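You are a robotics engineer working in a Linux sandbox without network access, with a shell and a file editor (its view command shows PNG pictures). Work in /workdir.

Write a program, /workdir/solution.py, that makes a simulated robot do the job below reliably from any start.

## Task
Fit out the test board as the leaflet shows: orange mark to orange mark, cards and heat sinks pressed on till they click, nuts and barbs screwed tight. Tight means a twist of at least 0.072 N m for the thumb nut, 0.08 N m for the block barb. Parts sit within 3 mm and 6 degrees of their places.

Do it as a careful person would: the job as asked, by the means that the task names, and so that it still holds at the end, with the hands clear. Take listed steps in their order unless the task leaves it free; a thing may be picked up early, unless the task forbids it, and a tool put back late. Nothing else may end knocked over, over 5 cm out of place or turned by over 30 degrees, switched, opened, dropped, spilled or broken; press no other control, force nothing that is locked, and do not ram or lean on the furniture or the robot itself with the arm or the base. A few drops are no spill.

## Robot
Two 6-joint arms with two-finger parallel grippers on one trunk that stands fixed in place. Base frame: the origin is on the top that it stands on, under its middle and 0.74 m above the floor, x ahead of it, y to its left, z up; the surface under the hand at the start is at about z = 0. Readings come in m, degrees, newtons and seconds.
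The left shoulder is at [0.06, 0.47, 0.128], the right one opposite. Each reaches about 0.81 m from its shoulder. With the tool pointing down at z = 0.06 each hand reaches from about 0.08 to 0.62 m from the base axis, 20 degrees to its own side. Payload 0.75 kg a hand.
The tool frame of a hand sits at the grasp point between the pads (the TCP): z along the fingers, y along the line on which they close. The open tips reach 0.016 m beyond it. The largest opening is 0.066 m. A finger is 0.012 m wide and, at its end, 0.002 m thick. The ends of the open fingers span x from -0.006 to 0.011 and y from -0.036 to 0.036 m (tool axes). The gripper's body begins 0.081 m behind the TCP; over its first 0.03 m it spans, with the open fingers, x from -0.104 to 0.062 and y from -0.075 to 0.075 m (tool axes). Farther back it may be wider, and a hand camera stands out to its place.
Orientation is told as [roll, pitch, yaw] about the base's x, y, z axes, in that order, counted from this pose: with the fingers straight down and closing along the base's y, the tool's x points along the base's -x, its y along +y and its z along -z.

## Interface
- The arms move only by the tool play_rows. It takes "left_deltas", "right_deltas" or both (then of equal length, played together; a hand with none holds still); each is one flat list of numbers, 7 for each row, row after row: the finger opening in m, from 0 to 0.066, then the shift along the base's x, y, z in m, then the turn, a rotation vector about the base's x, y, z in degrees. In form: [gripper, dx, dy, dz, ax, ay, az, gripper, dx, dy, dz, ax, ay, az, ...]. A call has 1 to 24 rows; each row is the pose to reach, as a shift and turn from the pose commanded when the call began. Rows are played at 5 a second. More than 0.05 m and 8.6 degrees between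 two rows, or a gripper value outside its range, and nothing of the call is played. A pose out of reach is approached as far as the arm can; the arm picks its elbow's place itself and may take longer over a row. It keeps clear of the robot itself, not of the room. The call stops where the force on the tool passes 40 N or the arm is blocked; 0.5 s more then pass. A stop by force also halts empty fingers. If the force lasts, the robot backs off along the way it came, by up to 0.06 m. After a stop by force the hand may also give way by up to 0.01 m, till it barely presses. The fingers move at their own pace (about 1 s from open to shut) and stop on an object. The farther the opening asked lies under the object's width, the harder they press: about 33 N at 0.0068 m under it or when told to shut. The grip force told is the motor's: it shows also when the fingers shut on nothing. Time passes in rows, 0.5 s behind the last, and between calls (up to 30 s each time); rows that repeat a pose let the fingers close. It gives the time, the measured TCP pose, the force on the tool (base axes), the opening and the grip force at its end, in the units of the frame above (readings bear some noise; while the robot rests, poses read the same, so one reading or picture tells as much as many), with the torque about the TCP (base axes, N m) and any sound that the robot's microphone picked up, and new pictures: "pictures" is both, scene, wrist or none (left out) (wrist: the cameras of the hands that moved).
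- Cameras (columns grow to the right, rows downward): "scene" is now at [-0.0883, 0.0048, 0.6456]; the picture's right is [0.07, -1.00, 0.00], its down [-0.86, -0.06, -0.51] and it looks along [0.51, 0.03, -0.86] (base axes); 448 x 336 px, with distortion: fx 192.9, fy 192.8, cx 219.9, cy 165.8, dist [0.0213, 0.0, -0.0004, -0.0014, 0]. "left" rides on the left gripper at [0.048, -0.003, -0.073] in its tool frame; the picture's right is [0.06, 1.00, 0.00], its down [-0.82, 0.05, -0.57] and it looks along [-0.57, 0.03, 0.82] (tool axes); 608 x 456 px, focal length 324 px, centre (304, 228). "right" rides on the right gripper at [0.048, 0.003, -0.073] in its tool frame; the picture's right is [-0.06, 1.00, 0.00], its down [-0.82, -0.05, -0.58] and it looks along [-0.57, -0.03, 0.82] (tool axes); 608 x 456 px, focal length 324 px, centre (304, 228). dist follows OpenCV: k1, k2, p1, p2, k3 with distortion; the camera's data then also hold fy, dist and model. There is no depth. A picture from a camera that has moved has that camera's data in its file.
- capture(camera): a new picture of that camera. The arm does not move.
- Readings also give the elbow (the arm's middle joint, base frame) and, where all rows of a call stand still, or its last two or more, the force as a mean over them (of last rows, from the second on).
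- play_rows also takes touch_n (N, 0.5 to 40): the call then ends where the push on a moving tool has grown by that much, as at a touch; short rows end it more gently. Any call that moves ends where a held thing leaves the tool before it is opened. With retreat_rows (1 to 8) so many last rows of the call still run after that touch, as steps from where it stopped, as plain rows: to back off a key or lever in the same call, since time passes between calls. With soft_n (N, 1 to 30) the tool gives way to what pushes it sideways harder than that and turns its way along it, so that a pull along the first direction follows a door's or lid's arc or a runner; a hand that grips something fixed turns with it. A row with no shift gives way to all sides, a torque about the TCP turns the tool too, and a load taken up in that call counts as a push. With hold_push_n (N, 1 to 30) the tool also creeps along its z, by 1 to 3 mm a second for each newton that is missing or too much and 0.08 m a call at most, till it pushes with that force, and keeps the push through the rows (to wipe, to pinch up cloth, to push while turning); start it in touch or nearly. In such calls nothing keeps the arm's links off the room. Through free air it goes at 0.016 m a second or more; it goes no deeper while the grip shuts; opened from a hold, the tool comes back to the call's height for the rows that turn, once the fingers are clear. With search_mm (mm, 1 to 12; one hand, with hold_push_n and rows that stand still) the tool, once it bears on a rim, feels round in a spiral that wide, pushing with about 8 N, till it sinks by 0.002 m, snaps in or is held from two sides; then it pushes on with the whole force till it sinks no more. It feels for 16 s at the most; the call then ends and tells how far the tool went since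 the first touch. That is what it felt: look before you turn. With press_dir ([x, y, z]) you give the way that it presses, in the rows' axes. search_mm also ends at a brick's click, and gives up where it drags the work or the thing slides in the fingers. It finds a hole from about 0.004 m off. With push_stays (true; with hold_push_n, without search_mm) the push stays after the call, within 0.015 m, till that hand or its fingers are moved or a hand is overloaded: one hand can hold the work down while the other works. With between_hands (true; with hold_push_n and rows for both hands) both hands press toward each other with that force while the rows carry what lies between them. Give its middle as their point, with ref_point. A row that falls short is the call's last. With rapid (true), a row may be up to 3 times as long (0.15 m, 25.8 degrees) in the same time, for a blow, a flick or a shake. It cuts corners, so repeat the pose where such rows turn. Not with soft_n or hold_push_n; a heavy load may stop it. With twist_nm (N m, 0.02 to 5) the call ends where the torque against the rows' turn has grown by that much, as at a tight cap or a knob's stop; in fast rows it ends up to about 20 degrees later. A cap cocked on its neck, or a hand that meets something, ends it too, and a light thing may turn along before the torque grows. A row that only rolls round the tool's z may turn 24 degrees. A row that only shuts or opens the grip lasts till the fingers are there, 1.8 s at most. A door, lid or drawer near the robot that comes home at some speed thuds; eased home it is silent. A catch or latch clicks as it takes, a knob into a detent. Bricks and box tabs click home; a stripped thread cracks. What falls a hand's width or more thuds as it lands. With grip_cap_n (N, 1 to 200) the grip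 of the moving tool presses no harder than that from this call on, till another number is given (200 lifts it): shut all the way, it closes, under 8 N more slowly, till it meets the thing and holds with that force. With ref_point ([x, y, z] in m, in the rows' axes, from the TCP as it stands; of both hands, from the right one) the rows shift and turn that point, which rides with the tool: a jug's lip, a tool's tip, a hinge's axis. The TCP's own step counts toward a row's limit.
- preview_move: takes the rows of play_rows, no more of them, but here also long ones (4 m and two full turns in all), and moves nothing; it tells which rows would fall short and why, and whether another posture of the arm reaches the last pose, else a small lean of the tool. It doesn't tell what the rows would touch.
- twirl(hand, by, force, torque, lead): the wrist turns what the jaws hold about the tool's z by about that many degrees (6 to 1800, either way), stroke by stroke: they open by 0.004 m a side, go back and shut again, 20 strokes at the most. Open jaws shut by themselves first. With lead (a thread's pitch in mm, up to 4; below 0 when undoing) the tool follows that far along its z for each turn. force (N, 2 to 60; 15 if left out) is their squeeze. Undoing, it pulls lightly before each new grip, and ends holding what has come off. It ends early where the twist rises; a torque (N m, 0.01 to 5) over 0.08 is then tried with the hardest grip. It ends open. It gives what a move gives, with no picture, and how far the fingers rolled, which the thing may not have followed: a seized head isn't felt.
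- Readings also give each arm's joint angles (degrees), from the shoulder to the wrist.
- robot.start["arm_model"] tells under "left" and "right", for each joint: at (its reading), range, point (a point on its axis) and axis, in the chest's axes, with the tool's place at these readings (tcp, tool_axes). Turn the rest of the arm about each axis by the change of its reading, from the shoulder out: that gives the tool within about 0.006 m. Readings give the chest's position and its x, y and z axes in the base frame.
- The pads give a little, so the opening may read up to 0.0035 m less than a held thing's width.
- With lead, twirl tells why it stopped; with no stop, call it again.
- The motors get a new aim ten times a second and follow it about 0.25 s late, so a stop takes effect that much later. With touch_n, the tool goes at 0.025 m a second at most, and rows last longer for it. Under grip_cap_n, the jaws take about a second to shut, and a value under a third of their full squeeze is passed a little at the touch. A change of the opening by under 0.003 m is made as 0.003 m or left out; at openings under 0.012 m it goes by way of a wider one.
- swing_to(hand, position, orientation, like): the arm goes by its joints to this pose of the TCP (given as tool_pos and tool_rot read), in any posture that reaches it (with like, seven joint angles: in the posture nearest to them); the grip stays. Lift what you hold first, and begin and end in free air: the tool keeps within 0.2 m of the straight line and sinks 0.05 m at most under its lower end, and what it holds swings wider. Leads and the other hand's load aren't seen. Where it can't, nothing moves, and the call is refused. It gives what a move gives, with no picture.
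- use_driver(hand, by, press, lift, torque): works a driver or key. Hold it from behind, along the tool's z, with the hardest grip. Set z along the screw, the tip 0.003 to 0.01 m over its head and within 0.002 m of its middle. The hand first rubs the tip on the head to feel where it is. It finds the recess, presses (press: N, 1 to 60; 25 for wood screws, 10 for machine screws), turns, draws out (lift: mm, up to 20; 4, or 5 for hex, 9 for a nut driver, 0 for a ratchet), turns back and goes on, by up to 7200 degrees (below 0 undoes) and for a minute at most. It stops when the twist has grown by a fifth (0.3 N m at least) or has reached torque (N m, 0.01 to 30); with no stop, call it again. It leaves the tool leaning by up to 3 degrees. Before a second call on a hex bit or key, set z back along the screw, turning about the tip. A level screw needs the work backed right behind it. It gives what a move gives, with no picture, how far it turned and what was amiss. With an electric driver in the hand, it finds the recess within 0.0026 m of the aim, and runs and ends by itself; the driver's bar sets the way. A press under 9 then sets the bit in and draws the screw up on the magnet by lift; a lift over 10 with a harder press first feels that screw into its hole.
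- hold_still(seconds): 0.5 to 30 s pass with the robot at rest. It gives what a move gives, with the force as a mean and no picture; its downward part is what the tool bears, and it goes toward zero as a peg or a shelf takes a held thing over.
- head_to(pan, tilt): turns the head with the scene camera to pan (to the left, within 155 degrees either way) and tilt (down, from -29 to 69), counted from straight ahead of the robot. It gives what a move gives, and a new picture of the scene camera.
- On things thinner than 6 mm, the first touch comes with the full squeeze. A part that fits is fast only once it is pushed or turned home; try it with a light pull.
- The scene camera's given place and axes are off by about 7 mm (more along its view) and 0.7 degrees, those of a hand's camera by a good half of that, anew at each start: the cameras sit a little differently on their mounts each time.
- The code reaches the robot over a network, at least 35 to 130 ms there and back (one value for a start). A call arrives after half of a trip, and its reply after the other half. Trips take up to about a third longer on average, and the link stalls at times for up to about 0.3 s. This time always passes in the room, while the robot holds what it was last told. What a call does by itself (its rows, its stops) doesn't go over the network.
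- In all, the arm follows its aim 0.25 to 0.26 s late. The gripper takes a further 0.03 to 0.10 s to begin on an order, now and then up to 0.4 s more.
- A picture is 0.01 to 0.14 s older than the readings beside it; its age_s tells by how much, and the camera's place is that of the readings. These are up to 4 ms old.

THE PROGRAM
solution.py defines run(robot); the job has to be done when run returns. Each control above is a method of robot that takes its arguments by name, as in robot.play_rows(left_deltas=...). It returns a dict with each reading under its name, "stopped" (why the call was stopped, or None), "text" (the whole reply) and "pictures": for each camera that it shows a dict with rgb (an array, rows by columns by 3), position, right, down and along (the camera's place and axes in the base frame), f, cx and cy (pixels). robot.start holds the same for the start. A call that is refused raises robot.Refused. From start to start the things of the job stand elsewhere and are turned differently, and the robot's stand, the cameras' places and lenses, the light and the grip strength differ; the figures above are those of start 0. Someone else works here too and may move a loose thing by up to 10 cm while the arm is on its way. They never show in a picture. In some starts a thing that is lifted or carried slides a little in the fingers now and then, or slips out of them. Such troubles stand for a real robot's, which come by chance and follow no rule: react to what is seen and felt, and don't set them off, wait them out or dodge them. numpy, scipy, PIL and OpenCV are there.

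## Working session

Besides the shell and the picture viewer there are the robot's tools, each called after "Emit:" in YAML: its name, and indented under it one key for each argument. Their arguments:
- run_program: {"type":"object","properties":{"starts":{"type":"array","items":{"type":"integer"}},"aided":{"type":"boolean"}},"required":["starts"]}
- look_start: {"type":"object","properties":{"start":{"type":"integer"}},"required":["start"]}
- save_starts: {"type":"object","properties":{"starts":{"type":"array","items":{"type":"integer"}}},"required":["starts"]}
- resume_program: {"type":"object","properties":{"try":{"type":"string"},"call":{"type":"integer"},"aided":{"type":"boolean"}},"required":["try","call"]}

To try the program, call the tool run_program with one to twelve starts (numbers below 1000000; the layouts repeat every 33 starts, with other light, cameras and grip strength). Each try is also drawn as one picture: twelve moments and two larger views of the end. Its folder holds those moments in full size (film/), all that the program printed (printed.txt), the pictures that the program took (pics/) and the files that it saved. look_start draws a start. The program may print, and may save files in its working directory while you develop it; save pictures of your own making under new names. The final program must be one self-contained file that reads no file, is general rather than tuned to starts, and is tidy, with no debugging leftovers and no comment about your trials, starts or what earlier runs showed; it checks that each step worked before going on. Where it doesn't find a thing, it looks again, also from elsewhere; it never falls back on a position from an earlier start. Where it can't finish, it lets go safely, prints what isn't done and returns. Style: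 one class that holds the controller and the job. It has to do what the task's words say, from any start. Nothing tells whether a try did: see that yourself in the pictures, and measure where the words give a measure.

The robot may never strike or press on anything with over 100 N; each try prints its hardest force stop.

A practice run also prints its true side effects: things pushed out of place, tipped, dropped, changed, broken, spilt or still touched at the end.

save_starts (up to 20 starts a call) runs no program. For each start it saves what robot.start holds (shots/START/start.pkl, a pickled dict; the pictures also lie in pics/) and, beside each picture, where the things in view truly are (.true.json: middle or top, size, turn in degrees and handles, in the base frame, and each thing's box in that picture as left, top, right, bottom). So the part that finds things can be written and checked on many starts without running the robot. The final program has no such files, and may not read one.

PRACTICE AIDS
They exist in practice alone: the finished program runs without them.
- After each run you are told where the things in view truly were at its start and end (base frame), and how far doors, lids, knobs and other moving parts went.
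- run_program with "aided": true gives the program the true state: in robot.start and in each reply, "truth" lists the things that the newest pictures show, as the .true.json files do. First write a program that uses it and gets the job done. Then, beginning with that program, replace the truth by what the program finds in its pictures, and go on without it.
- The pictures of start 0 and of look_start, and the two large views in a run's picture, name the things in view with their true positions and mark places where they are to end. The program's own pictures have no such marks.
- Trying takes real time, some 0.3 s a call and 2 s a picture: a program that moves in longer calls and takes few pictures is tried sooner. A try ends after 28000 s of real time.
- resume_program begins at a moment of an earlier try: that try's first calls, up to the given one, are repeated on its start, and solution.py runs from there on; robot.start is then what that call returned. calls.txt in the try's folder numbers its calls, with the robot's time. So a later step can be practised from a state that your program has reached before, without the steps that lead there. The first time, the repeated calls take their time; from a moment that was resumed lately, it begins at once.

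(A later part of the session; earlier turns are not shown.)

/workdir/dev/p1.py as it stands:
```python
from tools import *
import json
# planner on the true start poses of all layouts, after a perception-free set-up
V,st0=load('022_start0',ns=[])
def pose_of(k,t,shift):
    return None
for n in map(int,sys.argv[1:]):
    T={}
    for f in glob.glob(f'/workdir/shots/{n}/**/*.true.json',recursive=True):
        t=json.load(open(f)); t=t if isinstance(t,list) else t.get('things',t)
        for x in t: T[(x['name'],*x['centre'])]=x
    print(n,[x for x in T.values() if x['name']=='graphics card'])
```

Emit:
run_program:
  starts: [100,82,85,91,130,98,123,93,94,96]
  aided: true

```text
start 100: the program ran to its end; ended at 544 s after 351 calls; force stops 0; side effects: none; picture: runs/032_start100/film.png
truly, at the start (base frame, m): processor middle [0.242, -0.209, 0.012], turned 0.0 degrees; water block middle [0.438, -0.254, 0.014], turned 152.0 degrees; mounting spring middle [0.329, -0.236, 0.013], turned -124.0 degrees; mounting spring middle [0.462, -0.139, 0.009], turned 139.0 degrees; narrow heat sink middle [0.12, 0.072, 0.007], turned 43.0 degrees; long heat sink middle [0.176, 0.358, 0.007], turned 162.0 degrees; square heat sink middle [0.498, 0.442, 0.008], turned -74.0 degrees; thumb nut middle [0.481, -0.068, 0.008], turned 85.0 degrees; thumb nut middle [0.17, -0.122, 0.008], turned 155.0 degrees; thumb nut middle [0.212, -0.102, 0.013], turned -111.0 degrees; thumb nut middle [0.036, -0.138, 0.008], turned 23.0 degrees; block barb middle [0.145, -0.054, 0.01], turned -110.0 degrees; block barb middle [0.378, -0.144, 0.01], turned -125.0 degrees; memory stick middle [0.295, 0.308, 0.022], turned -90.0 degrees; memory stick middle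 [0.295, 0.276, 0.022], turned -90.0 degrees; memory stick middle [0.295, 0.244, 0.022], turned 90.0 degrees
truly, at the end (base frame, m): processor middle [0.242, -0.209, 0.012], turned 0.0 degrees; water block middle [0.438, -0.254, 0.014], turned 152.0 degrees; narrow heat sink middle [0.12, 0.072, 0.007], turned 43.0 degrees; long heat sink middle [0.176, 0.358, 0.007], turned 162.0 degrees; square heat sink middle [0.498, 0.442, 0.008], turned -74.0 degrees; thumb nut middle [0.481, -0.068, 0.008], turned 85.0 degrees; thumb nut middle [0.17, -0.122, 0.008], turned 155.0 degrees; thumb nut middle [0.212, -0.102, 0.013], turned -111.0 degrees; thumb nut middle [0.036, -0.138, 0.008], turned 23.0 degrees; block barb middle [0.145, -0.054, 0.01], turned -110.0 degrees; block barb middle [0.378, -0.144, 0.01], turned -125.0 degrees; memory stick middle [0.303, 0.127, 0.035], turned -90.0 degrees; memory stick middle [0.303, -0.077, 0.035], turned -90.0 degrees; memory stick middle [0.303, 0.103, 0.035], turned -90.0 degrees; memory stick middle [0.303, -0.052, 0.035], turned -90.0 degrees; graphics card middle [0.429, 0.035, 0.049], turned -90.0 degrees

start 82: the program ran to its end; ended at 621 s after 393 calls; force stops 0; side effects: none; picture: runs/032_start82/film.png
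truly, at the start (base frame, m): processor middle [0.307, -0.233, 0.006], turned -16.0 degrees; water block middle [0.468, -0.262, 0.014], turned -177.0 degrees; mounting spring middle [0.092, -0.197, 0.009], turned 29.0 degrees; mounting spring middle [0.305, -0.338, 0.006], turned 174.0 degrees; mounting spring middle [0.443, -0.138, 0.009], turned -92.0 degrees; mounting spring middle [0.48, -0.167, 0.009], turned 144.0 degrees; narrow heat sink middle [0.263, 0.418, 0.007], turned 165.0 degrees; long heat sink middle [0.477, 0.444, 0.007], turned -100.0 degrees; square heat sink middle [0.082, 0.202, 0.008], turned 1.0 degrees; thumb nut middle [0.063, -0.156, 0.008], turned 154.0 degrees; thumb nut middle [0.121, 0.017, 0.008], turned -120.0 degrees; thumb nut middle [0.126, -0.053, 0.008], turned -153.0 degrees; thumb nut middle [0.142, -0.298, 0.008], turned -99.0 degrees; block barb middle [0.399, -0.169, 0.01], turned -13.0 degrees; block barb middle [0.356, -0.316, 0.014], turned -171.0 degrees; memory stick middle [0.295, 0.308, 0.022], turned -90.0 degrees
truly, at the end (base frame, m): processor middle [0.307, -0.233, 0.006], turned -16.0 degrees; water block middle [0.468, -0.262, 0.014], turned -177.0 degrees; mounting spring middle [0.092, -0.197, 0.009], turned 29.0 degrees; mounting spring middle [0.305, -0.338, 0.006], turned 174.0 degrees; narrow heat sink middle [0.263, 0.418, 0.007], turned 165.0 degrees; long heat sink middle [0.477, 0.444, 0.007], turned -100.0 degrees; square heat sink middle [0.082, 0.202, 0.008], turned 1.0 degrees; thumb nut middle [0.063, -0.156, 0.008], turned 154.0 degrees; thumb nut middle [0.121, 0.017, 0.008], turned -120.0 degrees; thumb nut middle [0.126, -0.053, 0.008], turned -153.0 degrees; thumb nut middle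 [0.142, -0.298, 0.008], turned -99.0 degrees; block barb middle [0.399, -0.169, 0.01], turned -13.0 degrees; block barb middle [0.356, -0.316, 0.014], turned -171.0 degrees; memory stick middle [0.303, 0.103, 0.036], turned -90.0 degrees; memory stick middle [0.303, 0.127, 0.035], turned -90.0 degrees; memory stick middle [0.303, -0.076, 0.035], turned -90.0 degrees

start 85: the program ran to its end; ended at 762 s after 514 calls; force stops 0; side effects: none; picture: runs/032_start85/film.png
truly, at the start (base frame, m): processor middle [0.323, -0.191, 0.012], turned -11.0 degrees; water block middle [0.523, -0.304, 0.014], turned -17.0 degrees; mounting spring middle [0.48, -0.137, 0.009], turned -69.0 degrees; mounting spring middle [0.157, -0.091, 0.009], turned -177.0 degrees; mounting spring middle [0.48, -0.205, 0.009], turned 130.0 degrees; mounting spring middle [0.171, 0.001, 0.009], turned 65.0 degrees; narrow heat sink middle [0.34, 0.442, 0.007], turned -171.0 degrees; long heat sink middle [0.218, 0.514, 0.007], turned -176.0 degrees; square heat sink middle [0.162, 0.232, 0.008], turned -22.0 degrees; thumb nut middle [0.157, -0.221, 0.008], turned 163.0 degrees; thumb nut middle [0.13, 0.028, 0.008], turned -17.0 degrees; thumb nut middle [0.182, -0.16, 0.008], turned 33.0 degrees; thumb nut middle [0.403, -0.169, 0.008], turned 60.0 degrees; block barb middle [0.135, -0.337, 0.01], turned 50.0 degrees; block barb middle [0.097, -0.153, 0.01], turned 62.0 degrees; memory stick middle [0.295, 0.308, 0.022], turned -90.0 degrees
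truly, at the end (base frame, m): processor middle [0.323, -0.191, 0.012], turned -11.0 degrees; water block middle [0.523, -0.304, 0.014], turned -17.0 degrees; mounting spring middle [0.157, -0.091, 0.009], turned -177.0 degrees; mounting spring middle [0.171, 0.001, 0.009], turned 65.0 degrees; narrow heat sink middle [0.34, 0.442, 0.007], turned -171.0 degrees; long heat sink middle [0.218, 0.514, 0.007], turned -176.0 degrees; square heat sink middle [0.162, 0.232, 0.008], turned -22.0 degrees; thumb nut middle [0.157, -0.221, 0.008], turned 163.0 degrees; thumb nut middle [0.13, 0.028, 0.008], turned -17.0 degrees; thumb nut middle [0.182, -0.16, 0.008], turned 33.0 degrees; thumb nut middle [0.403, -0.169, 0.008], turned 60.0 degrees; block barb middle [0.135, -0.337, 0.01], turned 50.0 degrees; block barb middle [0.097, -0.153, 0.01], turned 62.0 degrees; memory stick middle [0.303, -0.077, 0.035], turned -90.0 degrees; memory stick middle [0.303, 0.103, 0.035], turned -90.0 degrees; memory stick middle [0.303, 0.127, 0.035], turned -90.0 degrees

start 91: the program ran to its end; ended at 625 s after 394 calls; force stops 0; side effects: none; picture: runs/032_start91/film.png
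truly, at the start (base frame, m): processor middle [0.243, -0.083, 0.016], turned 0.0 degrees; water block middle [0.545, -0.178, 0.014], turned 173.0 degrees; mounting spring middle [0.456, 0.076, 0.014], turned -173.0 degrees; mounting spring middle [0.109, -0.056, 0.009], turned 6.0 degrees; mounting spring middle [0.164, 0.012, 0.009], turned 97.0 degrees; narrow heat sink middle [0.388, 0.507, 0.007], turned 40.0 degrees; long heat sink middle [0.138, 0.283, 0.007], turned 105.0 degrees; square heat sink middle [0.497, 0.492, 0.008], turned -36.0 degrees; thumb nut middle [0.155, 0.09, 0.008], turned -31.0 degrees; thumb nut middle [0.408, -0.071, 0.008], turned -166.0 degrees; thumb nut middle [0.264, -0.157, 0.012], turned 139.0 degrees; thumb nut middle [0.505, -0.007, 0.008], turned 48.0 degrees; block barb middle [0.165, 0.168, 0.01], turned -87.0 degrees; block barb middle [0.16, -0.184, 0.01], turned -10.0 degrees; memory stick middle [0.295, 0.408, 0.022], turned -90.0 degrees; memory stick middle [0.295, 0.376, 0.022], turned -90.0 degrees
truly, at the end (base frame, m): processor middle [0.243, -0.083, 0.016], turned 0.0 degrees; water block middle [0.545, -0.178, 0.014], turned 173.0 degrees; mounting spring middle [0.491, 0.155, 0.009], turned -132.0 degrees; mounting spring middle [0.109, -0.056, 0.009], turned 6.0 degrees; mounting spring middle [0.164, 0.012, 0.009], turned 97.0 degrees; narrow heat sink middle [0.388, 0.507, 0.007], turned 40.0 degrees; long heat sink middle [0.138, 0.283, 0.007], turned 105.0 degrees; square heat sink middle [0.497, 0.492, 0.008], turned -36.0 degrees; thumb nut middle [0.155, 0.09, 0.008], turned -31.0 degrees; thumb nut middle [0.408, -0.071, 0.008], turned -166.0 degrees; thumb nut middle [0.264, -0.157, 0.012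], turned 139.0 degrees; thumb nut middle [0.505, -0.007, 0.008], turned 48.0 degrees; block barb middle [0.165, 0.168, 0.01], turned -87.0 degrees; block barb middle [0.16, -0.184, 0.01], turned -10.0 degrees; memory stick middle [0.303, 0.203, 0.035], turned -90.0 degrees; memory stick middle [0.303, 0.023, 0.035], turned -90.0 degrees

start 130: the program ran to its end; ended at 583 s after 364 calls; force stops 0; side effects: none; picture: runs/032_start130/film.png
truly, at the start (base frame, m): processor middle [0.244, -0.229, 0.012], turned -5.0 degrees; water block middle [0.403, -0.249, 0.014], turned -168.0 degrees; mounting spring middle [0.245, -0.173, 0.006], turned 2.0 degrees; narrow heat sink middle [0.024, 0.343, 0.007], turned -13.0 degrees; long heat sink middle [0.109, 0.164, 0.007], turned -111.0 degrees; square heat sink middle [0.031, 0.273, 0.008], turned 145.0 degrees; thumb nut middle [0.131, -0.207, 0.008], turned 27.0 degrees; thumb nut middle [0.445, 0.062, 0.008], turned 25.0 degrees; thumb nut middle [0.124, 0.089, 0.008], turned -62.0 degrees; thumb nut middle [0.088, -0.182, 0.008], turned 39.0 degrees; block barb middle [0.084, -0.294, 0.01], turned 72.0 degrees; block barb middle [0.438, -0.156, 0.01], turned -69.0 degrees; memory stick middle [0.245, 0.258, 0.022], turned -90.0 degrees; memory stick middle [0.245, 0.226, 0.022], turned -90.0 degrees; memory stick middle [0.245, 0.194, 0.022], turned 90.0 degrees; memory stick middle [0.245, 0.162, 0.022], turned -90.0 degrees
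truly, at the end (base frame, m): processor middle [0.244, -0.229, 0.012], turned -5.0 degrees; water block middle [0.403, -0.249, 0.014], turned -168.0 degrees; narrow heat sink middle [0.024, 0.343, 0.007], turned -13.0 degrees; long heat sink middle [0.109, 0.164, 0.007], turned -111.0 degrees; square heat sink middle [0.031, 0.273, 0.008], turned 145.0 degrees; thumb nut middle [0.131, -0.207, 0.008], turned 27.0 degrees; thumb nut middle [0.445, 0.062, 0.008], turned 25.0 degrees; thumb nut middle [0.124, 0.089, 0.008], turned -62.0 degrees; thumb nut middle [0.088, -0.182, 0.008], turned 39.0 degrees; block barb middle [0.084, -0.294, 0.01], turned 72.0 degrees; block barb middle [0.438, -0.156, 0.01], turned -69.0 degrees; memory stick middle [0.253, -0.126, 0.036], turned -90.0 degrees; memory stick middle [0.253, 0.077, 0.035], turned -90.0 degrees; memory stick middle [0.253, -0.103, 0.035], turned -90.0 degrees; memory stick middle [0.253, 0.053, 0.035], turned -90.0 degrees; graphics card middle [0.379, -0.015, 0.049], turned -90.0 degrees

start 98: the program ran to its end; ended at 531 s after 354 calls; force stops 0; side effects: none; picture: runs/032_start98/film.png
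truly, at the start (base frame, m): processor middle [0.243, -0.183, 0.016], turned 0.0 degrees; water block middle [0.433, -0.181, 0.014], turned -142.0 degrees; mounting spring middle [0.189, -0.377, 0.009], turned 81.0 degrees; mounting spring middle [0.286, -0.188, 0.013], turned 30.0 degrees; mounting spring middle [0.335, -0.246, 0.013], turned -70.0 degrees; narrow heat sink middle [0.159, 0.31, 0.007], turned -36.0 degrees; long heat sink middle [0.288, 0.457, 0.007], turned -144.0 degrees; square heat sink middle [0.512, 0.372, 0.008], turned 116.0 degrees; thumb nut middle [0.164, -0.197, 0.008], turned -119.0 degrees; thumb nut middle [0.139, -0.032, 0.008], turned 80.0 degrees; thumb nut middle [0.059, -0.084, 0.008], turned -108.0 degrees; block barb middle [0.478, -0.02, 0.01], turned 14.0 degrees; block barb middle [0.195, -0.145, 0.01], turned -148.0 degrees; memory stick middle [0.295, 0.308, 0.022], turned -90.0 degrees; memory stick middle [0.295, 0.276, 0.022], turned -90.0 degrees; memory stick middle [0.295, 0.244, 0.022], turned 90.0 degrees
truly, at the end (base frame, m): processor middle [0.243, -0.183, 0.016], turned 0.0 degrees; water block middle [0.433, -0.181, 0.014], turned -142.0 degrees; narrow heat sink middle [0.159, 0.31, 0.007], turned -36.0 degrees; long heat sink middle [0.288, 0.457, 0.007], turned -144.0 degrees; square heat sink middle [0.512, 0.372, 0.008], turned 116.0 degrees; thumb nut middle [0.164, -0.197, 0.008], turned -119.0 degrees; thumb nut middle [0.139, -0.032, 0.008], turned 80.0 degrees; thumb nut middle [0.059, -0.084, 0.008], turned -108.0 degrees; block barb middle [0.195, -0.145, 0.01], turned -148.0 degrees; memory stick middle [0.303, -0.077, 0.035], turned -90.0 degrees; memory stick middle [0.303, 0.103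, 0.035], turned -90.0 degrees; memory stick middle [0.303, -0.052, 0.035], turned -90.0 degrees; memory stick middle [0.303, 0.127, 0.035], turned -90.0 degrees; graphics card middle [0.429, 0.035, 0.049], turned -90.0 degrees; gold bent tube middle [0.322, -0.541, 0.041], turned -27.0 degrees; green bent tube middle [0.331, -0.493, 0.04], turned -18.0 degrees

start 123: the program ran to its end; ended at 552 s after 346 calls; force stops 0; side effects: none; picture: runs/032_start123/film.png
truly, at the start (base frame, m): processor middle [0.265, -0.137, 0.01], turned -18.0 degrees; water block middle [0.408, -0.218, 0.014], turned -85.0 degrees; mounting spring middle [0.44, 0.067, 0.009], turned 13.0 degrees; mounting spring middle [0.129, -0.251, 0.009], turned -67.0 degrees; narrow heat sink middle [0.341, 0.494, 0.007], turned -113.0 degrees; long heat sink middle [0.486, 0.433, 0.007], turned -31.0 degrees; square heat sink middle [0.433, 0.255, 0.008], turned 6.0 degrees; thumb nut middle [0.445, 0.209, 0.008], turned -166.0 degrees; thumb nut middle [0.1, 0.146, 0.008], turned 68.0 degrees; thumb nut middle [0.021, -0.11, 0.008], turned -111.0 degrees; thumb nut middle [0.431, -0.016, 0.008], turned 128.0 degrees; block barb middle [0.099, -0.028, 0.01], turned -148.0 degrees; block barb middle [0.351, -0.123, 0.01], turned -107.0 degrees; memory stick middle [0.245, 0.358, 0.022], turned -90.0 degrees; memory stick middle [0.245, 0.326, 0.022], turned -90.0 degrees; memory stick middle [0.245, 0.294, 0.022], turned 90.0 degrees
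truly, at the end (base frame, m): processor middle [0.265, -0.137, 0.01], turned -18.0 degrees; water block middle [0.408, -0.218, 0.014], turned -85.0 degrees; narrow heat sink middle [0.341, 0.494, 0.007], turned -113.0 degrees; long heat sink middle [0.486, 0.433, 0.007], turned -31.0 degrees; square heat sink middle [0.433, 0.255, 0.008], turned 6.0 degrees; thumb nut middle [0.445, 0.209, 0.008], turned -166.0 degrees; thumb nut middle [0.1, 0.146, 0.008], turned 68.0 degrees; thumb nut middle [0.021, -0.11, 0.008], turned -111.0 degrees; block barb middle [0.099, -0.028, 0.01], turned -148.0 degrees; block barb middle [0.351, -0.123, 0.01], turned -107.0 degrees; memory stick middle [0.253, -0.027, 0.035], turned -90.0 degrees; memory stick middle [0.253, -0.003, 0.035], turned -90.0 degrees; memory stick middle [0.253, 0.177, 0.035], turned -90.0 degrees; memory stick middle [0.253, 0.152, 0.035], turned -90.0 degrees; graphics card middle [0.379, 0.085, 0.049], turned -90.0 degrees; gold bent tube middle [0.272, -0.491, 0.041], turned -27.0 degrees

start 93: the program ran to its end; ended at 706 s after 439 calls; force stops 0; side effects: none; picture: runs/032_start93/film.png
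truly, at the start (base frame, m): processor middle [0.231, -0.256, 0.011], turned 5.0 degrees; water block middle [0.396, -0.303, 0.014], turned -77.0 degrees; mounting spring middle [0.31, -0.274, 0.013], turned 88.0 degrees; mounting spring middle [0.332, -0.17, 0.009], turned 55.0 degrees; narrow heat sink middle [0.087, 0.339, 0.007], turned -151.0 degrees; long heat sink middle [0.292, 0.364, 0.007], turned -121.0 degrees; square heat sink middle [0.439, 0.271, 0.008], turned 30.0 degrees; thumb nut middle [0.107, 0.002, 0.008], turned -56.0 degrees; thumb nut middle [0.056, -0.075, 0.008], turned -158.0 degrees; thumb nut middle [0.409, -0.108, 0.013], turned 94.0 degrees; thumb nut middle [0.092, -0.158, 0.008], turned 95.0 degrees; block barb middle [0.238, -0.171, 0.01], turned 71.0 degrees; block barb middle [0.134, -0.252, 0.01], turned -124.0 degrees; memory stick middle [0.245, 0.258, 0.022], turned -90.0 degrees; memory stick middle [0.245, 0.226, 0.022], turned -90.0 degrees; memory stick middle [0.245, 0.194, 0.022], turned 90.0 degrees
truly, at the end (base frame, m): processor middle [0.231, -0.256, 0.011], turned 5.0 degrees; water block middle [0.396, -0.303, 0.014], turned -77.0 degrees; narrow heat sink middle [0.087, 0.339, 0.007], turned -151.0 degrees; long heat sink middle [0.292, 0.364, 0.007], turned -121.0 degrees; square heat sink middle [0.439, 0.271, 0.008], turned 30.0 degrees; thumb nut middle [0.107, 0.002, 0.008], turned -56.0 degrees; thumb nut middle [0.056, -0.075, 0.008], turned -158.0 degrees; thumb nut middle [0.092, -0.158, 0.008], turned 95.0 degrees; block barb middle [0.238, -0.171, 0.01], turned 71.0 degrees; block barb middle [0.134, -0.252, 0.01], turned -124.0 degrees; memory stick middle [0.253, -0.127, 0.035], turned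 -90.0 degrees; memory stick middle [0.253, 0.053, 0.035], turned -90.0 degrees; memory stick middle [0.253, 0.077, 0.035], turned -90.0 degrees; memory stick middle [0.253, -0.103, 0.035], turned -90.0 degrees; graphics card middle [0.379, -0.015, 0.049], turned -90.0 degrees; silver bent tube middle [0.282, -0.496, 0.052], turned 34.0 degrees

start 94: the program ran to its end; ended at 1000 s after 634 calls; force stops 0; side effects: graphics card is still touched; picture: runs/032_start94/film.png
truly, at the start (base frame, m): processor middle [0.192, -0.271, 0.01], turned -8.0 degrees; water block middle [0.041, -0.174, 0.014], turned 151.0 degrees; mounting spring middle [0.331, -0.176, 0.006], turned -14.0 degrees; mounting spring middle [0.502, -0.292, 0.009], turned 25.0 degrees; narrow heat sink middle [0.469, 0.324, 0.007], turned -21.0 degrees; long heat sink middle [0.504, 0.225, 0.007], turned -163.0 degrees; square heat sink middle [0.084, 0.308, 0.008], turned -141.0 degrees; thumb nut middle [0.105, 0.013, 0.008], turned 42.0 degrees; thumb nut middle [0.381, -0.281, 0.008], turned 45.0 degrees; thumb nut middle [0.4, -0.362, 0.008], turned -169.0 degrees; thumb nut middle [0.446, -0.185, 0.008], turned -122.0 degrees; block barb middle [0.392, -0.197, 0.01], turned 46.0 degrees; block barb middle [0.463, -0.367, 0.01], turned 80.0 degrees; memory stick middle [0.245, 0.258, 0.022], turned -90.0 degrees; memory stick middle [0.245, 0.226, 0.022], turned -90.0 degrees; memory stick middle [0.245, 0.194, 0.022], turned 90.0 degrees
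truly, at the end (base frame, m): water block middle [0.253, -0.025, 0.036], turned 90.0 degrees; narrow heat sink middle [0.469, 0.324, 0.007], turned -21.0 degrees; long heat sink middle [0.345, 0.02, 0.023], turned -90.0 degrees; square heat sink middle [0.084, 0.308, 0.008], turned -141.0 degrees; thumb nut middle [0.105, 0.013, 0.008], turned 42.0 degrees; thumb nut middle [0.4, -0.362, 0.008], turned -169.0 degrees; thumb nut middle [0.297, 0.015, 0.055], turned -47.0 degrees; block barb middle [0.253, -0.047, 0.06], turned -41.0 degrees; block barb middle [0.463, -0.367, 0.01], turned 80.0 degrees; memory stick middle [0.245, 0.258, 0.022], turned -90.0 degrees; memory stick middle [0.245, 0.226, 0.022], turned -90.0 degrees; memory stick middle [0.245, 0.194, 0.022], turned 90.0 degrees; memory stick middle [0.245, 0.162, 0.022], turned -90.0 degrees; graphics card middle [0.273, 0.056, 0.281], turned -9.0 degrees; leaflet middle [0.575, -0.038, 0.133], turned -90.0 degrees

start 96: the program ran to its end; ended at 953 s after 614 calls; force stops 0; side effects: none; picture: runs/032_start96/film.png
truly, at the start (base frame, m): processor middle [0.193, -0.233, 0.016], turned 0.0 degrees; water block middle [0.392, -0.206, 0.014], turned 167.0 degrees; mounting spring middle [0.272, -0.32, 0.013], turned 73.0 degrees; mounting spring middle [0.284, -0.286, 0.013], turned -66.0 degrees; mounting spring middle [0.348, -0.296, 0.009], turned 65.0 degrees; mounting spring middle [0.07, -0.023, 0.009], turned 18.0 degrees; narrow heat sink middle [0.226, 0.344, 0.007], turned 162.0 degrees; long heat sink middle [0.429, 0.41, 0.007], turned -146.0 degrees; square heat sink middle [0.484, 0.277, 0.008], turned -68.0 degrees; thumb nut middle [0.117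, 0.065, 0.008], turned -154.0 degrees; thumb nut middle [0.087, -0.205, 0.008], turned 62.0 degrees; thumb nut middle [0.138, -0.377, 0.008], turned -109.0 degrees; thumb nut middle [0.152, -0.163, 0.008], turned -74.0 degrees; block barb middle [0.112, -0.293, 0.01], turned 156.0 degrees; block barb middle [0.012, -0.29, 0.01], turned 112.0 degrees; memory stick middle [0.245, 0.258, 0.022], turned -90.0 degrees
truly, at the end (base frame, m): water block middle [0.253, -0.025, 0.036], turned 90.0 degrees; mounting spring middle [0.297, -0.066, 0.038], turned 78.0 degrees; mounting spring middle [0.284, -0.286, 0.013], turned -66.0 degrees; mounting spring middle [0.348, -0.296, 0.009], turned 65.0 degrees; mounting spring middle [0.07, -0.023, 0.009], turned 18.0 degrees; narrow heat sink middle [0.185, -0.025, 0.027], turned -90.0 degrees; long heat sink middle [0.429, 0.41, 0.007], turned -146.0 degrees; square heat sink middle [0.345, -0.073, 0.024], turned -90.0 degrees; thumb nut middle [0.117, 0.065, 0.008], turned -154.0 degrees; thumb nut middle [0.087, -0.205, 0.008], turned 62.0 degrees; thumb nut middle [0.138, -0.377, 0.008], turned -109.0 degrees; thumb nut middle [0.297, -0.065, 0.055], turned 48.0 degrees; block barb middle [0.112, -0.293, 0.01], turned 156.0 degrees; block barb middle [0.012, -0.29, 0.01], turned 112.0 degrees; memory stick middle [0.245, 0.258, 0.022], turned -90.0 degrees; memory stick middle [0.245, 0.226, 0.022], turned -90.0 degrees
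```

```bash
cd /workdir; for d in runs/032_*; do echo $d; grep -E "^Setback|GAVE UP|^LEFT|Traceback|Error|search |^missing|IMPROV" $d/out.txt | uniq -c; tail -1 $d/out.txt; done; sort -k2 -n /tmp/mem.log | grep used | tail -2; grep -v used /tmp/mem.log | sort -n | tail -2
```

```text
runs/032_start100
      1 missing [] t None
      1      take graphics card left IMPROVISED skew 1 span 52 lean 23 w 50.0 fits False
      1 LEFT [('processor', 1), ('long heat sink', 1), ('square heat sink', 1), ('narrow heat sink', 1), ('water block', 1), ('mounting spring', 4), ('thumb nut', 4), ('block barb', 2)]
saved state.pkl 351 calls 1085 s real 76.6 s cpu, t 543.9
runs/032_start123
      1 missing [] t None
      1      take graphics card left IMPROVISED skew 1 span 52 lean 31 w 50.0 fits False
      1 LEFT [('processor', 1), ('long heat sink', 1), ('square heat sink', 1), ('narrow heat sink', 1), ('water block', 1), ('mounting spring', 4), ('thumb nut', 4), ('block barb', 2)]
saved state.pkl 346 calls 1104 s real 75.8 s cpu, t 552.0
runs/032_start130
      1 missing [] t None
      1 LEFT [('processor', 1), ('long heat sink', 1), ('square heat sink', 1), ('narrow heat sink', 1), ('water block', 1), ('mounting spring', 4), ('thumb nut', 4), ('block barb', 2)]
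saved state.pkl 364 calls 1145 s real 88.8 s cpu, t 583.3
runs/032_start82
      1 missing [] t None
      1 LEFT [('processor', 1), ('long heat sink', 1), ('square heat sink', 1), ('narrow heat sink', 1), ('water block', 1), ('mounting spring', 4), ('thumb nut', 4), ('block barb', 2)]
saved state.pkl 393 calls 1222 s real 86.6 s cpu, t 621.2
runs/032_start85
      1 missing [] t None
      2 Setback: the memory stick is not home.
      1 LEFT [('processor', 1), ('long heat sink', 1), ('square heat sink', 1), ('narrow heat sink', 1), ('water block', 1), ('mounting spring', 4), ('thumb nut', 4), ('block barb', 2)]
saved state.pkl 514 calls 1435 s real 89.6 s cpu, t 762.0
runs/032_start91
      1 missing [] t None
      1      take graphics card left IMPROVISED skew 1 span 18 lean 30 w 16.5 fits False
      1 LEFT [('processor', 1), ('long heat sink', 1), ('square heat sink', 1), ('narrow heat sink', 1), ('water block', 1), ('mounting spring', 4), ('thumb nut', 4), ('block barb', 2)]
saved state.pkl 394 calls 1162 s real 89.1 s cpu, t 624.7
runs/032_start93
      1 missing [] t None
      1 Setback: the memory stick is not home.
      2 Setback: the graphics card is not where it was.
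      1      search graphics card [-239.64  260.83    8.69]
      1      take graphics card left IMPROVISED skew 0 span 52 lean 48 w 50.0 fits False
      1 LEFT [('processor', 1), ('long heat sink', 1), ('square heat sink', 1), ('narrow heat sink', 1), ('water block', 1), ('mounting spring', 4), ('thumb nut', 4), ('block barb', 2)]
saved state.pkl 439 calls 1310 s real 113.6 s cpu, t 706.4
runs/032_start94
      1 missing [] t None
      1 Setback: stopped in row 3 (right hand): the held thing left the tool; the commanded pose is now the measured one.
      1 Setback: the long heat sink is not where it was.
      1      search long heat sink [ 72.15 466.7   10.41]
      1 Setback: the long heat sink is not where it was.
      1      search long heat sink [ 37.9  478.1   18.74]
      1      take long heat sink left IMPROVISED skew 1 span 24 lean 18 w 22 fits False
      1      take block barb right IMPROVISED skew 1 span 20 lean 31 w 19.6 fits False
      1 Traceback (most recent call last):
      1     if s.limit and (s.t>s.limit or s.t-s.t_add>s.patience): raise TimeoutError('guard')
      1 TimeoutError: guard
saved state.pkl 634 calls 1758 s real 132.0 s cpu, t 1000.1
runs/032_start96
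      1 missing [] t None
      2 Setback: the narrow heat sink has shifted in the fingers.
      1      take graphics card left IMPROVISED skew 10 span 54 lean 25 w 50.0 fits False
      1 Setback: the fingers missed the graphics card.
      1 LEFT [('long heat sink', 1), ('mounting spring', 3), ('thumb nut', 3), ('block barb', 2), ('memory stick', 4)]
saved state.pkl 614 calls 1770 s real 97.9 s cpu, t 952.9
runs/032_start98
      1 missing [] t None
      1 LEFT [('processor', 1), ('long heat sink', 1), ('square heat sink', 1), ('narrow heat sink', 1), ('water block', 1), ('mounting spring', 4), ('thumb nut', 4), ('block barb', 2)]
saved state.pkl 354 calls 1024 s real 65.1 s cpu, t 530.6
used 3520
used 3530
375 359 359 358 349 341 328 321 319 296 25 16 
468 359 358 350 349 298 297 296 287 286 25 15 
```

```bash
cd /workdir; cat /tmp/t1.py; sed -i 's/03\[01\]/032/' /tmp/t1.py /tmp/p1.py; cd dev; ./py /tmp/t1.py; ./py /tmp/p1.py | tail -70
```

```text
from tools import *
for d in sorted(glob.glob('/workdir/runs/03[01]_*')):
    if not os.path.exists(d+'/state.pkl'): continue
    st=pickle.load(open(d+'/state.pkl','rb')); sh=np.r_[np.round((st['base'][:2,3]-(-303,-25))/50)*50+(-303,-25),0]
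    H={}
    for f in sorted(glob.glob(d+'/w/*.pkl'),key=lambda f:int(os.path.basename(f)[:-4])):
        m=pickle.load(open(f,'rb'))
        for x in m['truth']:
            c=np.array(x['centre'])*1000+sh
            if x['name']=='memory stick' and abs(c[1])<112 and c[2]<37.5 and abs(c[0])<5:
                key=min((78,102,-78,-102),key=lambda y:abs(y-c[1]))
            elif x['name']=='graphics card' and abs(c[1]-10)<6 and c[2]<51 and abs(c[0]-126)<12: key='G'
            else: continue
            h=H.setdefault(key,[]); e=(x.get('tilt'),round(c[1] if key!='G' else c[0]),round(c[2]))
            if not h or h[-1][1]!=e: h.append((m['n'],e))
    print(os.path.basename(d)); 
    for k,h in H.items(): print('   ',k,' '.join('%d:%s/%s/%s'%(n,*e) for n,e in h))
032_start100
    78 158:1/78/35
    102 202:0/102/35
    -78 268:2/-77/35
    -102 295:0/-102/35
    G 341:0/127/50
032_start123
    78 149:2/77/35
    102 194:1/102/35
    -78 234:1/-78/35
    -102 277:1/-102/35
    G 337:1/127/50
032_start130
    102 155:1/102/35
    78 196:1/78/35
    -102 258:3/-101/36
    -78 316:1/-78/35
032_start82
    78 178:1/78/36
    102 234:2/102/35
    -102 354:1/-101/35
032_start85
    78 148:1/78/35
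    102 193:1/102/35
    -102 332:5/-97/37 446:2/-102/35
032_start91
    78 240:1/78/35
    -78 255:0/-78/35
    -102 320:1/-102/35
032_start93
    102 162:2/102/35
    78 202:1/78/35
    -78 294:1/-78/35
    -102 355:0/-102/35
032_start94
032_start96
032_start98
    78 148:1/78/35
    102 190:0/102/35
    -78 235:3/-77/35
    -102 292:1/-102/35
    G 343:0/127/50
32_start100 squeeze 31-31 
     H5.22[0]F19 d-6.2* 
     H4.96[0]F20 d-6.5* 
     H6.14[1]F25 d-6.9* 
     H4.51[7]F20 d-4.8* |
32_start123 squeeze 32-33 
     H4.99[0]F18 d-4.3* 
     H7.24[1]F23 d-6.2* 
     H5.39[0]F17 d-5.0* 
     H5.76[0]F21 d-5.9* |
32_start130 squeeze 33-33 
     H5.57[0]F16 d-5.6* 
     H5.54[0]F19 d-6.0* 
     H5.78[7]F16 d-4.2* 
     H5.43[4]F18 d-5.1* |
032_start82 squeeze 33-33 
     H5.83[0]F13 d-4.2* 
     H5.53[0]F17 d-5.4* 
     H5.42[1]F16 d-5.5* 
     H6.98[7]F16 d-5.9* |
032_start85 squeeze 33-33 
     H5.51[0]F14 d-5.2* 
     H5.95[1]F17 d-5.3* 
     H5.23[1]F27 d-5.3* 
     H5.96[7]F27 d-0.1 H7.24[7]F30 d-1.4 H6.78[7]F16 d-5.2* |
032_start91 squeeze 33-33 
     H6.21[1]F18 d-6.1* 
     H5.83[0]F17 d-4.4* 
     H5.33[0]F17 d-4.1* 
     H5.44[0]F16 d-5.0* |
032_start93 squeeze 31-31 
     H4.17[0]F18 d-4.8* 
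     H5.78[0]F19 d-4.8* 
     H5.44[7]F27 d-1.0 H5.70[7]F21 d-6.7* 
     H5.68[7]F17 d-4.5* |
032_start94 squeeze 32-32 |
032_start96 squeeze 32-33 |
032_start98 squeeze 33-33 
     H5.75[0]F16 d-5.3* 
     H5.31[0]F20 d-5.8* 
     H7.70[1]F18 d-8.1* 
     H5.40[6]F17 d-5.2* |
```

```bash
cd /workdir; awk '/===== long heat/,/===== water/' runs/032_start94/out.txt | cut -c1-220 | head -120
```

```text
===== long heat sink t 304.4
saved w/at176.pk 176 calls 635 s real 67.2 s cpu, t None
 180 not found long heat sink at [ 72.1 466.7  10.4] up [-0.99  0.    0.11] true [251. 250.   7.] yaw -163.0 tilt 0 0.49
Setback: the long heat sink is not where it was.
     search long heat sink [ 72.15 466.7   10.41]
 196 not found long heat sink at [ 37.9 478.1  18.7] up [-0.97  0.26 -0.01] true [251. 250.   7.] yaw -163.0 tilt 0 0.46
Setback: the long heat sink is not where it was.
     search long heat sink [ 37.9  478.1   18.74]
 211 doubtful False long heat sink at [ 26.8 489.8  12. ] up [-1.   -0.04  0.05] true [251. 250.   7.] yaw -163.0 tilt 0 0.53
 215 doubtful False long heat sink at [ 92.1 453.6   8.5] up [0.03 0.1  0.99] true [251. 250.   7.] yaw -163.0 tilt 0 0.48
 268 examined 0.56 [0.0 0.0 0.0 | 0.0 0.0 0.0] 7.46 left long heat sink at [251.3 250.1   4.1] up [0.   0.01 1.  ] true [251. 250.   7.] yaw -163.0 tilt 0 1.03
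     take long heat sink left IMPROVISED skew 1 span 24 lean 18 w 22 fits False
 272 stand-off [-0.2 0.0 2.0 | 0.3 0.5 -0.2] 0.59  
 274 arrived [-0.5 0.6 -1.4 | 0.2 0.2 -0.1]  
 275 settled [0.3 -0.2 -0.6 | 0.0 0.0 -0.0]  
 277 closed -1.20 31.90  
 279   other [0.3 -0.0 1.2 | -0.2 -2.8 -0.1] 1.15 1.10 0.42 0.45  
 279 grip [1.3 -0.0 -1.6 | -1.2 0.7 -0.4] 0.45 [1.3 -0.0 -0.9 | -1.2 0.7 -0.4] False  
 282   other [0.0 -0.0 0.6 | -0.1 -1.1 -0.1] 1.43 1.46 0.54 0.55  
 282 grip [0.2 -0.1 0.0 | -0.6 -0.8 -0.0] 0.55 [1.5 -0.1 -0.9 | -1.9 -0.1 -0.4] False  
 284 put [1.5 -1.3 0.3 | -0.4 -0.3 0.4]  
 293 examined 0.74 [0.0 0.0 0.4 | 0.0 0.0 0.0] 0.01 left long heat sink at [226.4 258.5   6.6] up [-0.01  0.    1.  ] true [226. 258.   7.] yaw 75.0 tilt 0 1.28
     take long heat sink left 1 lean 0 w 22 fits True
 296 stand-off [-0.4 0.1 0.1 | 0.4 0.8 0.3] 0.62  
 298 arrived [0.9 -1.5 -0.7 | -0.1 0.0 0.0]  
 301 settled [0.7 -0.5 -0.0 | 0.3 0.1 -0.1]  
 303 closed -1.20 31.70  
 305   other [-0.0 -0.0 0.2 | -0.0 -0.1 -0.0] 1.37 1.35 0.59 0.59  
 305 grip [-0.8 0.1 0.3 | -1.7 -0.8 -0.3] 0.59 [-0.5 0.1 0.3 | -1.7 -1.1 -0.3] False  
saved w/at305.pk 305 calls 953 s real 94.4 s cpu, t None
 309   other [-0.1 -0.2 2.5 | -1.4 -3.3 -0.2] 1.38 1.35 0.43 0.50  
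 309 grip [-0.1 -0.1 -0.5 | 2.7 0.9 0.3] 0.50 [-0.6 -0.0 -0.2 | 1.0 -0.3 -0.1] False  
 311   other [-0.2 -0.0 0.8 | 0.4 -0.2 -0.0] 1.23 1.28 0.45 0.48  
 311 grip [-0.0 0.0 -0.2 | 0.1 0.1 0.1] 0.48 [-0.6 -0.0 -0.4 | 1.1 -0.2 0.0] False  
 315 aimed [0.1 0.1 10.6 | -0.3 0.0 -0.0]  
 316 dipped [-0.1 0.2 5.4 | -0.0 0.2 -0.0] [-0.9  2.3  3.5]  
 317   spiral [0.1 -0.0 1.8 | 0.1 0.3 0.1] [ 1.3 -2.3  4. ]  
 318   other [-0.2 -0.0 0.7 | 0.2 -0.4 -0.0] 1.30 1.34 0.47 0.50  
 318 grip [0.1 0.0 -0.1 | -0.3 0.3 0.0] 0.50 [-0.5 -0.0 -0.4 | 0.8 0.1 0.0] False  
 318 lodged 2.26  
 319 press 8 [ 2.4 -2.4  6.3] -0.43 False  
 320 press 12 [ 4.5 -6.8 11. ] -0.43 False  
 321 press 16 [ 5.1 -7.9 13.7] -0.57 False  
 322 press 20 [ 2.  -1.4 11.8] -0.61 False  
 323 press 24 [ 3.7 -6.8 17.4] -0.51 False  
 324 press 28 [ 0.3  0.3 16.4] -0.62 False  
     325 play_rows heard: snap  
 325 press 32 [ 4.2 -6.4 21.2] -1.62 True  
===== water block t 538.1
```

```bash
cd /workdir; sed -n '1,/===== proc/p' runs/032_start94/out.txt | cut -c1-200 | grep -v saved | head -70; cat src/70_find.py
```

```text
  97 doubtful True mounting spring at [ 249.5 -267.2    9. ] up [-0. -0.  1.] true [ 249. -267.    9.] yaw 25.0 tilt 0 1.23 0.84 0.35
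 101 doubtful False mounting spring at [215.9 236.4   8.3] up [-0.93 -0.37  0.08] true [  78. -151.    6.] yaw -14.0 tilt 90 0.61 0.63 0.32
 105 doubtful False thumb nut at [ 161.6 -149.9    3.3] up [ 0.95 -0.28  0.16] true [ 193. -160.    8.] yaw -122.0 tilt 0 0.43 0.46 0.47
 109 doubtful False thumb nut at [ 212.9 -319.1    8.8] up [-0.98 -0.18 -0.07] true [ 147. -337.    8.] yaw -169.0 tilt 0 0.51 0.50 0.43
 113 doubtful False thumb nut at [274.8 265.4  11.7] up [ 0.9  -0.39 -0.21] true [ 193. -160.    8.] yaw -122.0 tilt 0 0.64 0.57 0.32
 117 doubtful True block barb at [ 133.5 -178.6    9.7] up [-1.  0. -0.] true [ 139. -172.   10.] yaw 46.0 tilt 90 0.41 0.59 0.60
 121 doubtful True block barb at [ 210.8 -342.3    9.7] up [-1. -0. -0.] true [ 210. -342.   10.] yaw 80.0 tilt 90 0.51 0.49 0.84
missing [] t None
===== processor t 224.7

    # -------------------------------------------------------------------------- finding the parts

    def find_leaflet(self, views):
        def score(poses, fine):
            return likeness(LEAFLET, poses, views, fine)[0]

        seeds = grid(np.arange(300, 345, 5), np.arange(-80, 105, 5), np.radians([-4, -2, 0, 2, 4]))
        poses = frame(seeds * (1, 1, 0)) @ about(Z, seeds[:, 2])
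        poses, values = climb(score, poses[np.argsort(-score(poses, 0))[:8]], (3, 3, 0, 0, 0, DEG), self.random)
        if values[0] > 0.2:
            self.leaflet = poses[0]

    def ground(self, ignored=None):
        """The height map of what a part can lie on."""
        heights = np.zeros(MAP_SHAPE, np.int16)
        for model, T in self.furniture() + self.resting(ignored):
            heap(heights, model, T)
        return heights

    def candidates(self, kind, views, poses, count, known=(), sharp=False):
        """The best fits to the pictures that grow out of the poses and the known ones, best first."""
        def score(poses, fine):
            edges, tints = likeness(kind.model, poses, views, fine or sharp)
            return edges + 0.5 * tints + 0.25 * at_home(kind, poses)

        poses = poses[poses[:, 2, 3] < 70]
        poses = np.vstack([distinct(kind, poses, score(poses, 0), count), np.reshape(known, (-1, 4, 4))])
        if not len(poses):
            return []
        sway = min(8 / kind.radius, 0.25)
        poses = climb(score, poses, (2.5, 2.5, 1.5, sway / 2, sway / 2, sway), self.random, 4)[0]
        poses = np.vstack([poses[:count], poses[0] @ kind.twins])
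        poses, values = climb(score, poses, (1.5, 1.5, 1.5, sway / 2, sway / 2, sway / 2), self.random, 5)
        poses = right_way_up(kind, poses)
        return [Record(kind=kind, pose=pose, score=value, seat=None, failures=0) for pose, value in zip(poses, values)]

    def noted(self, kind, ignored=None):
        return sum(part.kind is kind and part is not ignored for part in self.parts)

    def missing(self, kind):
        return max(len(kind.seats) - self.noted(kind), 0)

    def loose_parts(self):
        return [part for part in self.parts if part.seat is None]

    def unexplained(self, views, bare_board=True, ignored=None):
        """Copies of the views with all that is known masked. bare_board: nothing loose is expected on the board."""
        fixtures, others = self.furniture()[:2], self.furniture()[2:]
        bodies = self.resting(ignored) + [(PCB, UPRIGHT)] * bare_board
        return [masked(masked(view, others, rim=8), bodies, fixtures) for view in views]

    def is_new(self, part, blanks):
        """Whether a candidate is neither a known part nor one of the blanks, which have proved to be none."""
        taken = [T[:3, 3] for _, T in self.resting()] + [place for kind, place in blanks if kind is part.kind]
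        return not (touching(carry(part.pose, part.kind.outline), -1.5, self.resting()).any()
                    or (length(np.reshape(taken, (-1, 3)) - part.pose[:3, 3]) < 11).any())

    def identify(self, views, region, bare_board):
        """Adds the missing parts that the pictures show in the region. Gives the candidates that need a closer look."""
        ground, views, doubtful = self.ground(), self.unexplained(views, bare_board), []
        for kind in filter(self.missing, LARGE_KINDS):
            poses = dropped(kind, poses_on_edges(kind, views, region), ground, True)
            for part in self.candidates(kind, views, poses, 8 + len(kind.homes), kind.homes):
                if part.score > 0.4 and self.missing(kind) and self.is_new(part, self.blanks):
                    if part.score < 0.68:
                        doubtful.append(part)
                        break
                    self.parts.append(part)
                    views = [masked(view, [(kind.model, part.pose)]) for view in views]
        if doubtful or not any(map(self.missing, SMALL_KINDS)):
            return doubtful
        views, found = [masked(view, [(RACK, UPRIGHT)] * bare_board) for view in views], []
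        for place, strength in list(zip(*knots_in(views, region)))[:10 + 2 * sum(map(self.missing, SMALL_KINDS))]:
            near = [view for view in views if unhidden(view, np.r_[place, 10][None], ())[0]]
            rivals = [part for kind in SMALL_KINDS for part in self.candidates(
                kind, near, dropped(kind, poses_around(kind, place, 0.75 * kind.radius), ground), 3)[:1]]
            if len(rivals) > 1:
                second, best = sorted(rivals, key=lambda part: part.score)[-2:]
                sure = best.score > max(0.68, second.score + 0.06) and strength > 0.68
                found.append((best.score + strength + 0.3 * bool(self.missing(best.kind)), sure, best))
        for _, sure, part in sorted(found, key=lambda entry: -entry[0]):
            if self.is_new(part, self.blanks):
                (self.parts if sure and self.missing(part.kind) else doubtful).append(part)
        return doubtful[:2 * sum(map(self.missing, SMALL_KINDS))]

    def look_closely(self, part, arms, near=None):
        """Two pictures of a part from near by and from different sides, by the first of the arms that gets them."""
        spot, views, heights = part.pose[:3, 3], [], self.heights(part)[0]
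        for arm in arms:
            q = self.camera_at(arm, spot, 0.6, np.array([125, 175]) + part.kind.radius, 900, 150)
            q = q[within_range(arm, q, 2 * DEG) & self.is_free(arm, q, 3, 66, alone=True)]
            rays = (true_tool(arm, q) @ mount_frame(arm))[:, :3, 3] - spot
            line = spot + rays * np.linspace(0.08, 0.9, 30)[:, None, None]
            costs = (np.abs(q - (arm.q if near is None else near)).max(1) + 2 * (1 - unit(rays)[:, 2]) + length(rays) / 100
                     + 0.5 * np.minimum((line[..., 2] < height_at(heights, line)).sum(0), 6))
            for _ in range(min(len(q), 5)):
                best = np.argmin(costs)
                views += filter(None, [self.visit(arm, q[best])])
                if len(views) > 1:
                    return views
                costs += 8 * np.maximum(0.6 - length(unit(rays) - unit(rays[best])), 0)
        return views

    def nearest_arms(self, place):
        return sorted(self.free_arms(), key=lambda arm: length(arm.shoulder[:2, 3] - place[:2]))

    def bodies_near(self, kind, pose, ignored=None):
        return [(model, T) for model, T in self.resting(ignored)
                if length(T[:3, 3] - pose[:3, 3]) < 60 + kind.radius + length(model.corners).max()]

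    def sights_of(self, part, views):
        """The part in each picture, with all that may hide it."""
        bodies = self.bodies_near(part.kind, part.pose, part) + self.furniture()[:2]
        return [(part.kind.model, view, view.blockers + bodies) for view in views]

    def best_fit(self, part, kind, views, rest):
        """The exact pose at which a part of that kind, near the part's noted place, best suits close pictures."""
        place, ground = part.pose[:2, 3], self.ground(part)
        sights, fits = [(kind.model, *sight[1:]) for sight in self.sights_of(part, views)], []
        flat, loose = doubt_of((2, 2, 0.5), (0.15, 0.15, 8)), doubt_of(2, 200 / kind.radius)

        def attempt(start, doubt, reaches=(6, 3, 2, 2)):
            seen, _, share = fit_edges(sights, start, doubt, reaches=reaches)
            edges, tints = likeness(kind.model, seen[None], rest, 1)
            pose, home = dropped(kind, seen[None], ground)[0], at_home(kind, seen[None])[0]
            adrift = abs(np.clip(pose[2, 3] - seen[2, 3], -6, 4 if kind is MEMORY else 20))
            value = share + 0.5 * edges[0] + 0.25 * (tints[0] + home) + 0.04 * (doubt is flat) - 0.03 * max(adrift - 2, 0) * (not home)
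            if kind is SPRING:
                value += 0.4 * likeness(COILS, seen[None], rest, 1)[0][0] - 0.02
            if kind is MEMORY:
                value += 0.12 * (mark_evidence(sights, seen) - 1)
            fits.append(Record(kind=kind, seen=seen, pose=pose if doubt is flat and adrift < 2 else seen, share=share,
                               doubt=doubt, value=value))

        def both_ways(pose):
            free, straight = levelled(kind, pose)
            attempt(dropped(kind, straight[None], ground)[0], flat)
            under = height_at(ground, carry(free, grid(*np.linspace(-1.1, 1.1, 25) * kind.half[:, None])))
            if np.ptp(under) > 2 and not at_home(kind, free[None])[0]:
                attempt(free, loose)

        def best():
            return max(fits, key=lambda fit: fit.value, default=Record(kind=kind, seen=part.pose, value=0, share=0))

        poses = poses_on_edges(kind, rest, place + [[-24], [24]], 6000) if kind.folds else poses_around(kind, place, 18)
        homes = kind.homes[length(kind.homes[:, :2, 3] - place) < 15]
        poses = dropped(kind, poses, ground, kind.folds > 0)
        found = self.candidates(kind, rest, poses, 8, [part.pose, *homes], not kind.folds)
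        for option in found:
            if option.score > found[0].score - 0.15:
                both_ways(option.pose)
        if not kind.folds:
            edges, tints = likeness(kind.model, poses, rest, 2)
            for pose in distinct(kind, poses, edges + 0.25 * tints, 8, 8):
                both_ways(pose)
        for home in homes:
            attempt(home, flat)
        for seat in kind.seats[length(kind.seats[:, :2, 3] - place) < 20 * bool(len(kind.homes))]:
            tilts = turn(np.outer((-0.24, -0.12, 0, 0.12, 0.24), kind.long))
            for tilt in np.vstack([tilts, tilts @ HALF_TURN]):
                attempt(raised(seat, kind.lodged - 1) @ frame(kind.foot) @ tilt @ frame(-kind.foot), loose)
        if kind is MEMORY and fits and not at_home(kind, best().seen[None])[0]:
            twins, doubt = best().seen @ kind.twins, best().doubt
            for twin in (twins[:, None] @ frame(grid((0, -4, 4), [0], (0, -3.5, 3.5, -7, 7)))).reshape(-1, 4, 4):
                attempt(twin, doubt)
        for steps in ((2.5, 5, 9), (1.5, 2.7, 4)) * bool(fits):
            doubt, start = best().doubt, best().seen
            start = dropped(kind, start[None], ground)[0] if doubt is flat else start
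            for way in start[:3, np.argsort(np.abs(start[2, :3]))[:2]].T:
                for step in (*steps, *np.negative(steps)):
                    attempt(frame(step * way) @ start, doubt, (3, 2, 2))
        return best()

    def locate(self, part, views):
        """Notes a part's exact pose, and for a small one its kind, from close pictures. Tells whether it is there."""
        rest = self.unexplained(views, False, part)
        fits = [self.best_fit(part, kind, views, rest) for kind in rivals_of(part.kind)]
        best = max(fits, key=lambda fit: fit.value + 0.1 * (self.noted(fit.kind, part) < len(fit.kind.seats)))
        part.fits = fits  # dev
        trusted = not part.failures and any(part is known for known in self.parts)
        bar = 0.7 + 0.15 * at_home(best.kind, best.seen[None])[0] - max(0.13 * (best.kind is BARB), 0.07 * trusted)
        if best.share < 0.17 or best.value < bar:
            return False
        part.pose, part.seen = right_way_up(best.kind, np.array([best.pose, best.seen]))
        part.kind, part.share = best.kind, best.share
        return True

    def examine(self, part, arms, near=None):
        """Takes new pictures of a part and locates it in them. Tells whether it is still there."""
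        return self.locate(part, self.look_closely(part, arms, near))

    def take_stock(self, views, region, bare_board):
        """Looks over the region, and closer where in doubt, till no part is missing or no candidate is left."""
        for attempt in range(6):
            self.furnish(75 if self.missing(LARGE_KINDS[0]) else 32)
            if attempt == 0:
                self.survey(views, region, 2)
            if self.leaflet is None:
                self.find_leaflet(views)
            doubtful = self.identify(views, region, bare_board)
            self.furnish(75 if self.missing(LARGE_KINDS[0]) else 32)
            for part in doubtful:
                place, rivals = part.pose[:3, 3], rivals_of(part.kind)
                if any(map(self.missing, rivals)) and self.is_new(part, self.blanks):
                    real = self.examine(part, self.nearest_arms(place)) and self.is_new(part, [])
                    self.note('doubtful', part, real)
                    self.parts += [part] * real
                    self.blanks += [(kind, place) for kind in rivals if not real]
            if not (doubtful and any(map(self.missing, KINDS))):
                break
        self.furnish()

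    def search(self, kind):
        """Looks for a missing part: around the place where one has just been missed, then all over the table.

        Where too many of one kind are noted, one of them has been mistaken, so they are looked for anew as well."""
        self.parts = [part for part in self.parts if part.seat is not None or self.noted(part.kind) <= len(part.kind.seats)]
        places, self.missed_at = [self.missed_at] * (self.missed_at is not None), None
        stages = [(np.clip(place[:2] + [[-135], [135]], *TABLE), False) for place in places] + [(TABLE, True), (TABLE, False)]
        for stages_left, (region, bare_board) in enumerate(stages, 1 - len(stages)):
            self.blanks *= bool(stages_left)
            for arm in self.arms:
                self.park(arm)
            self.take_stock([], region, bare_board)
            if not self.missing(kind):
                return
```

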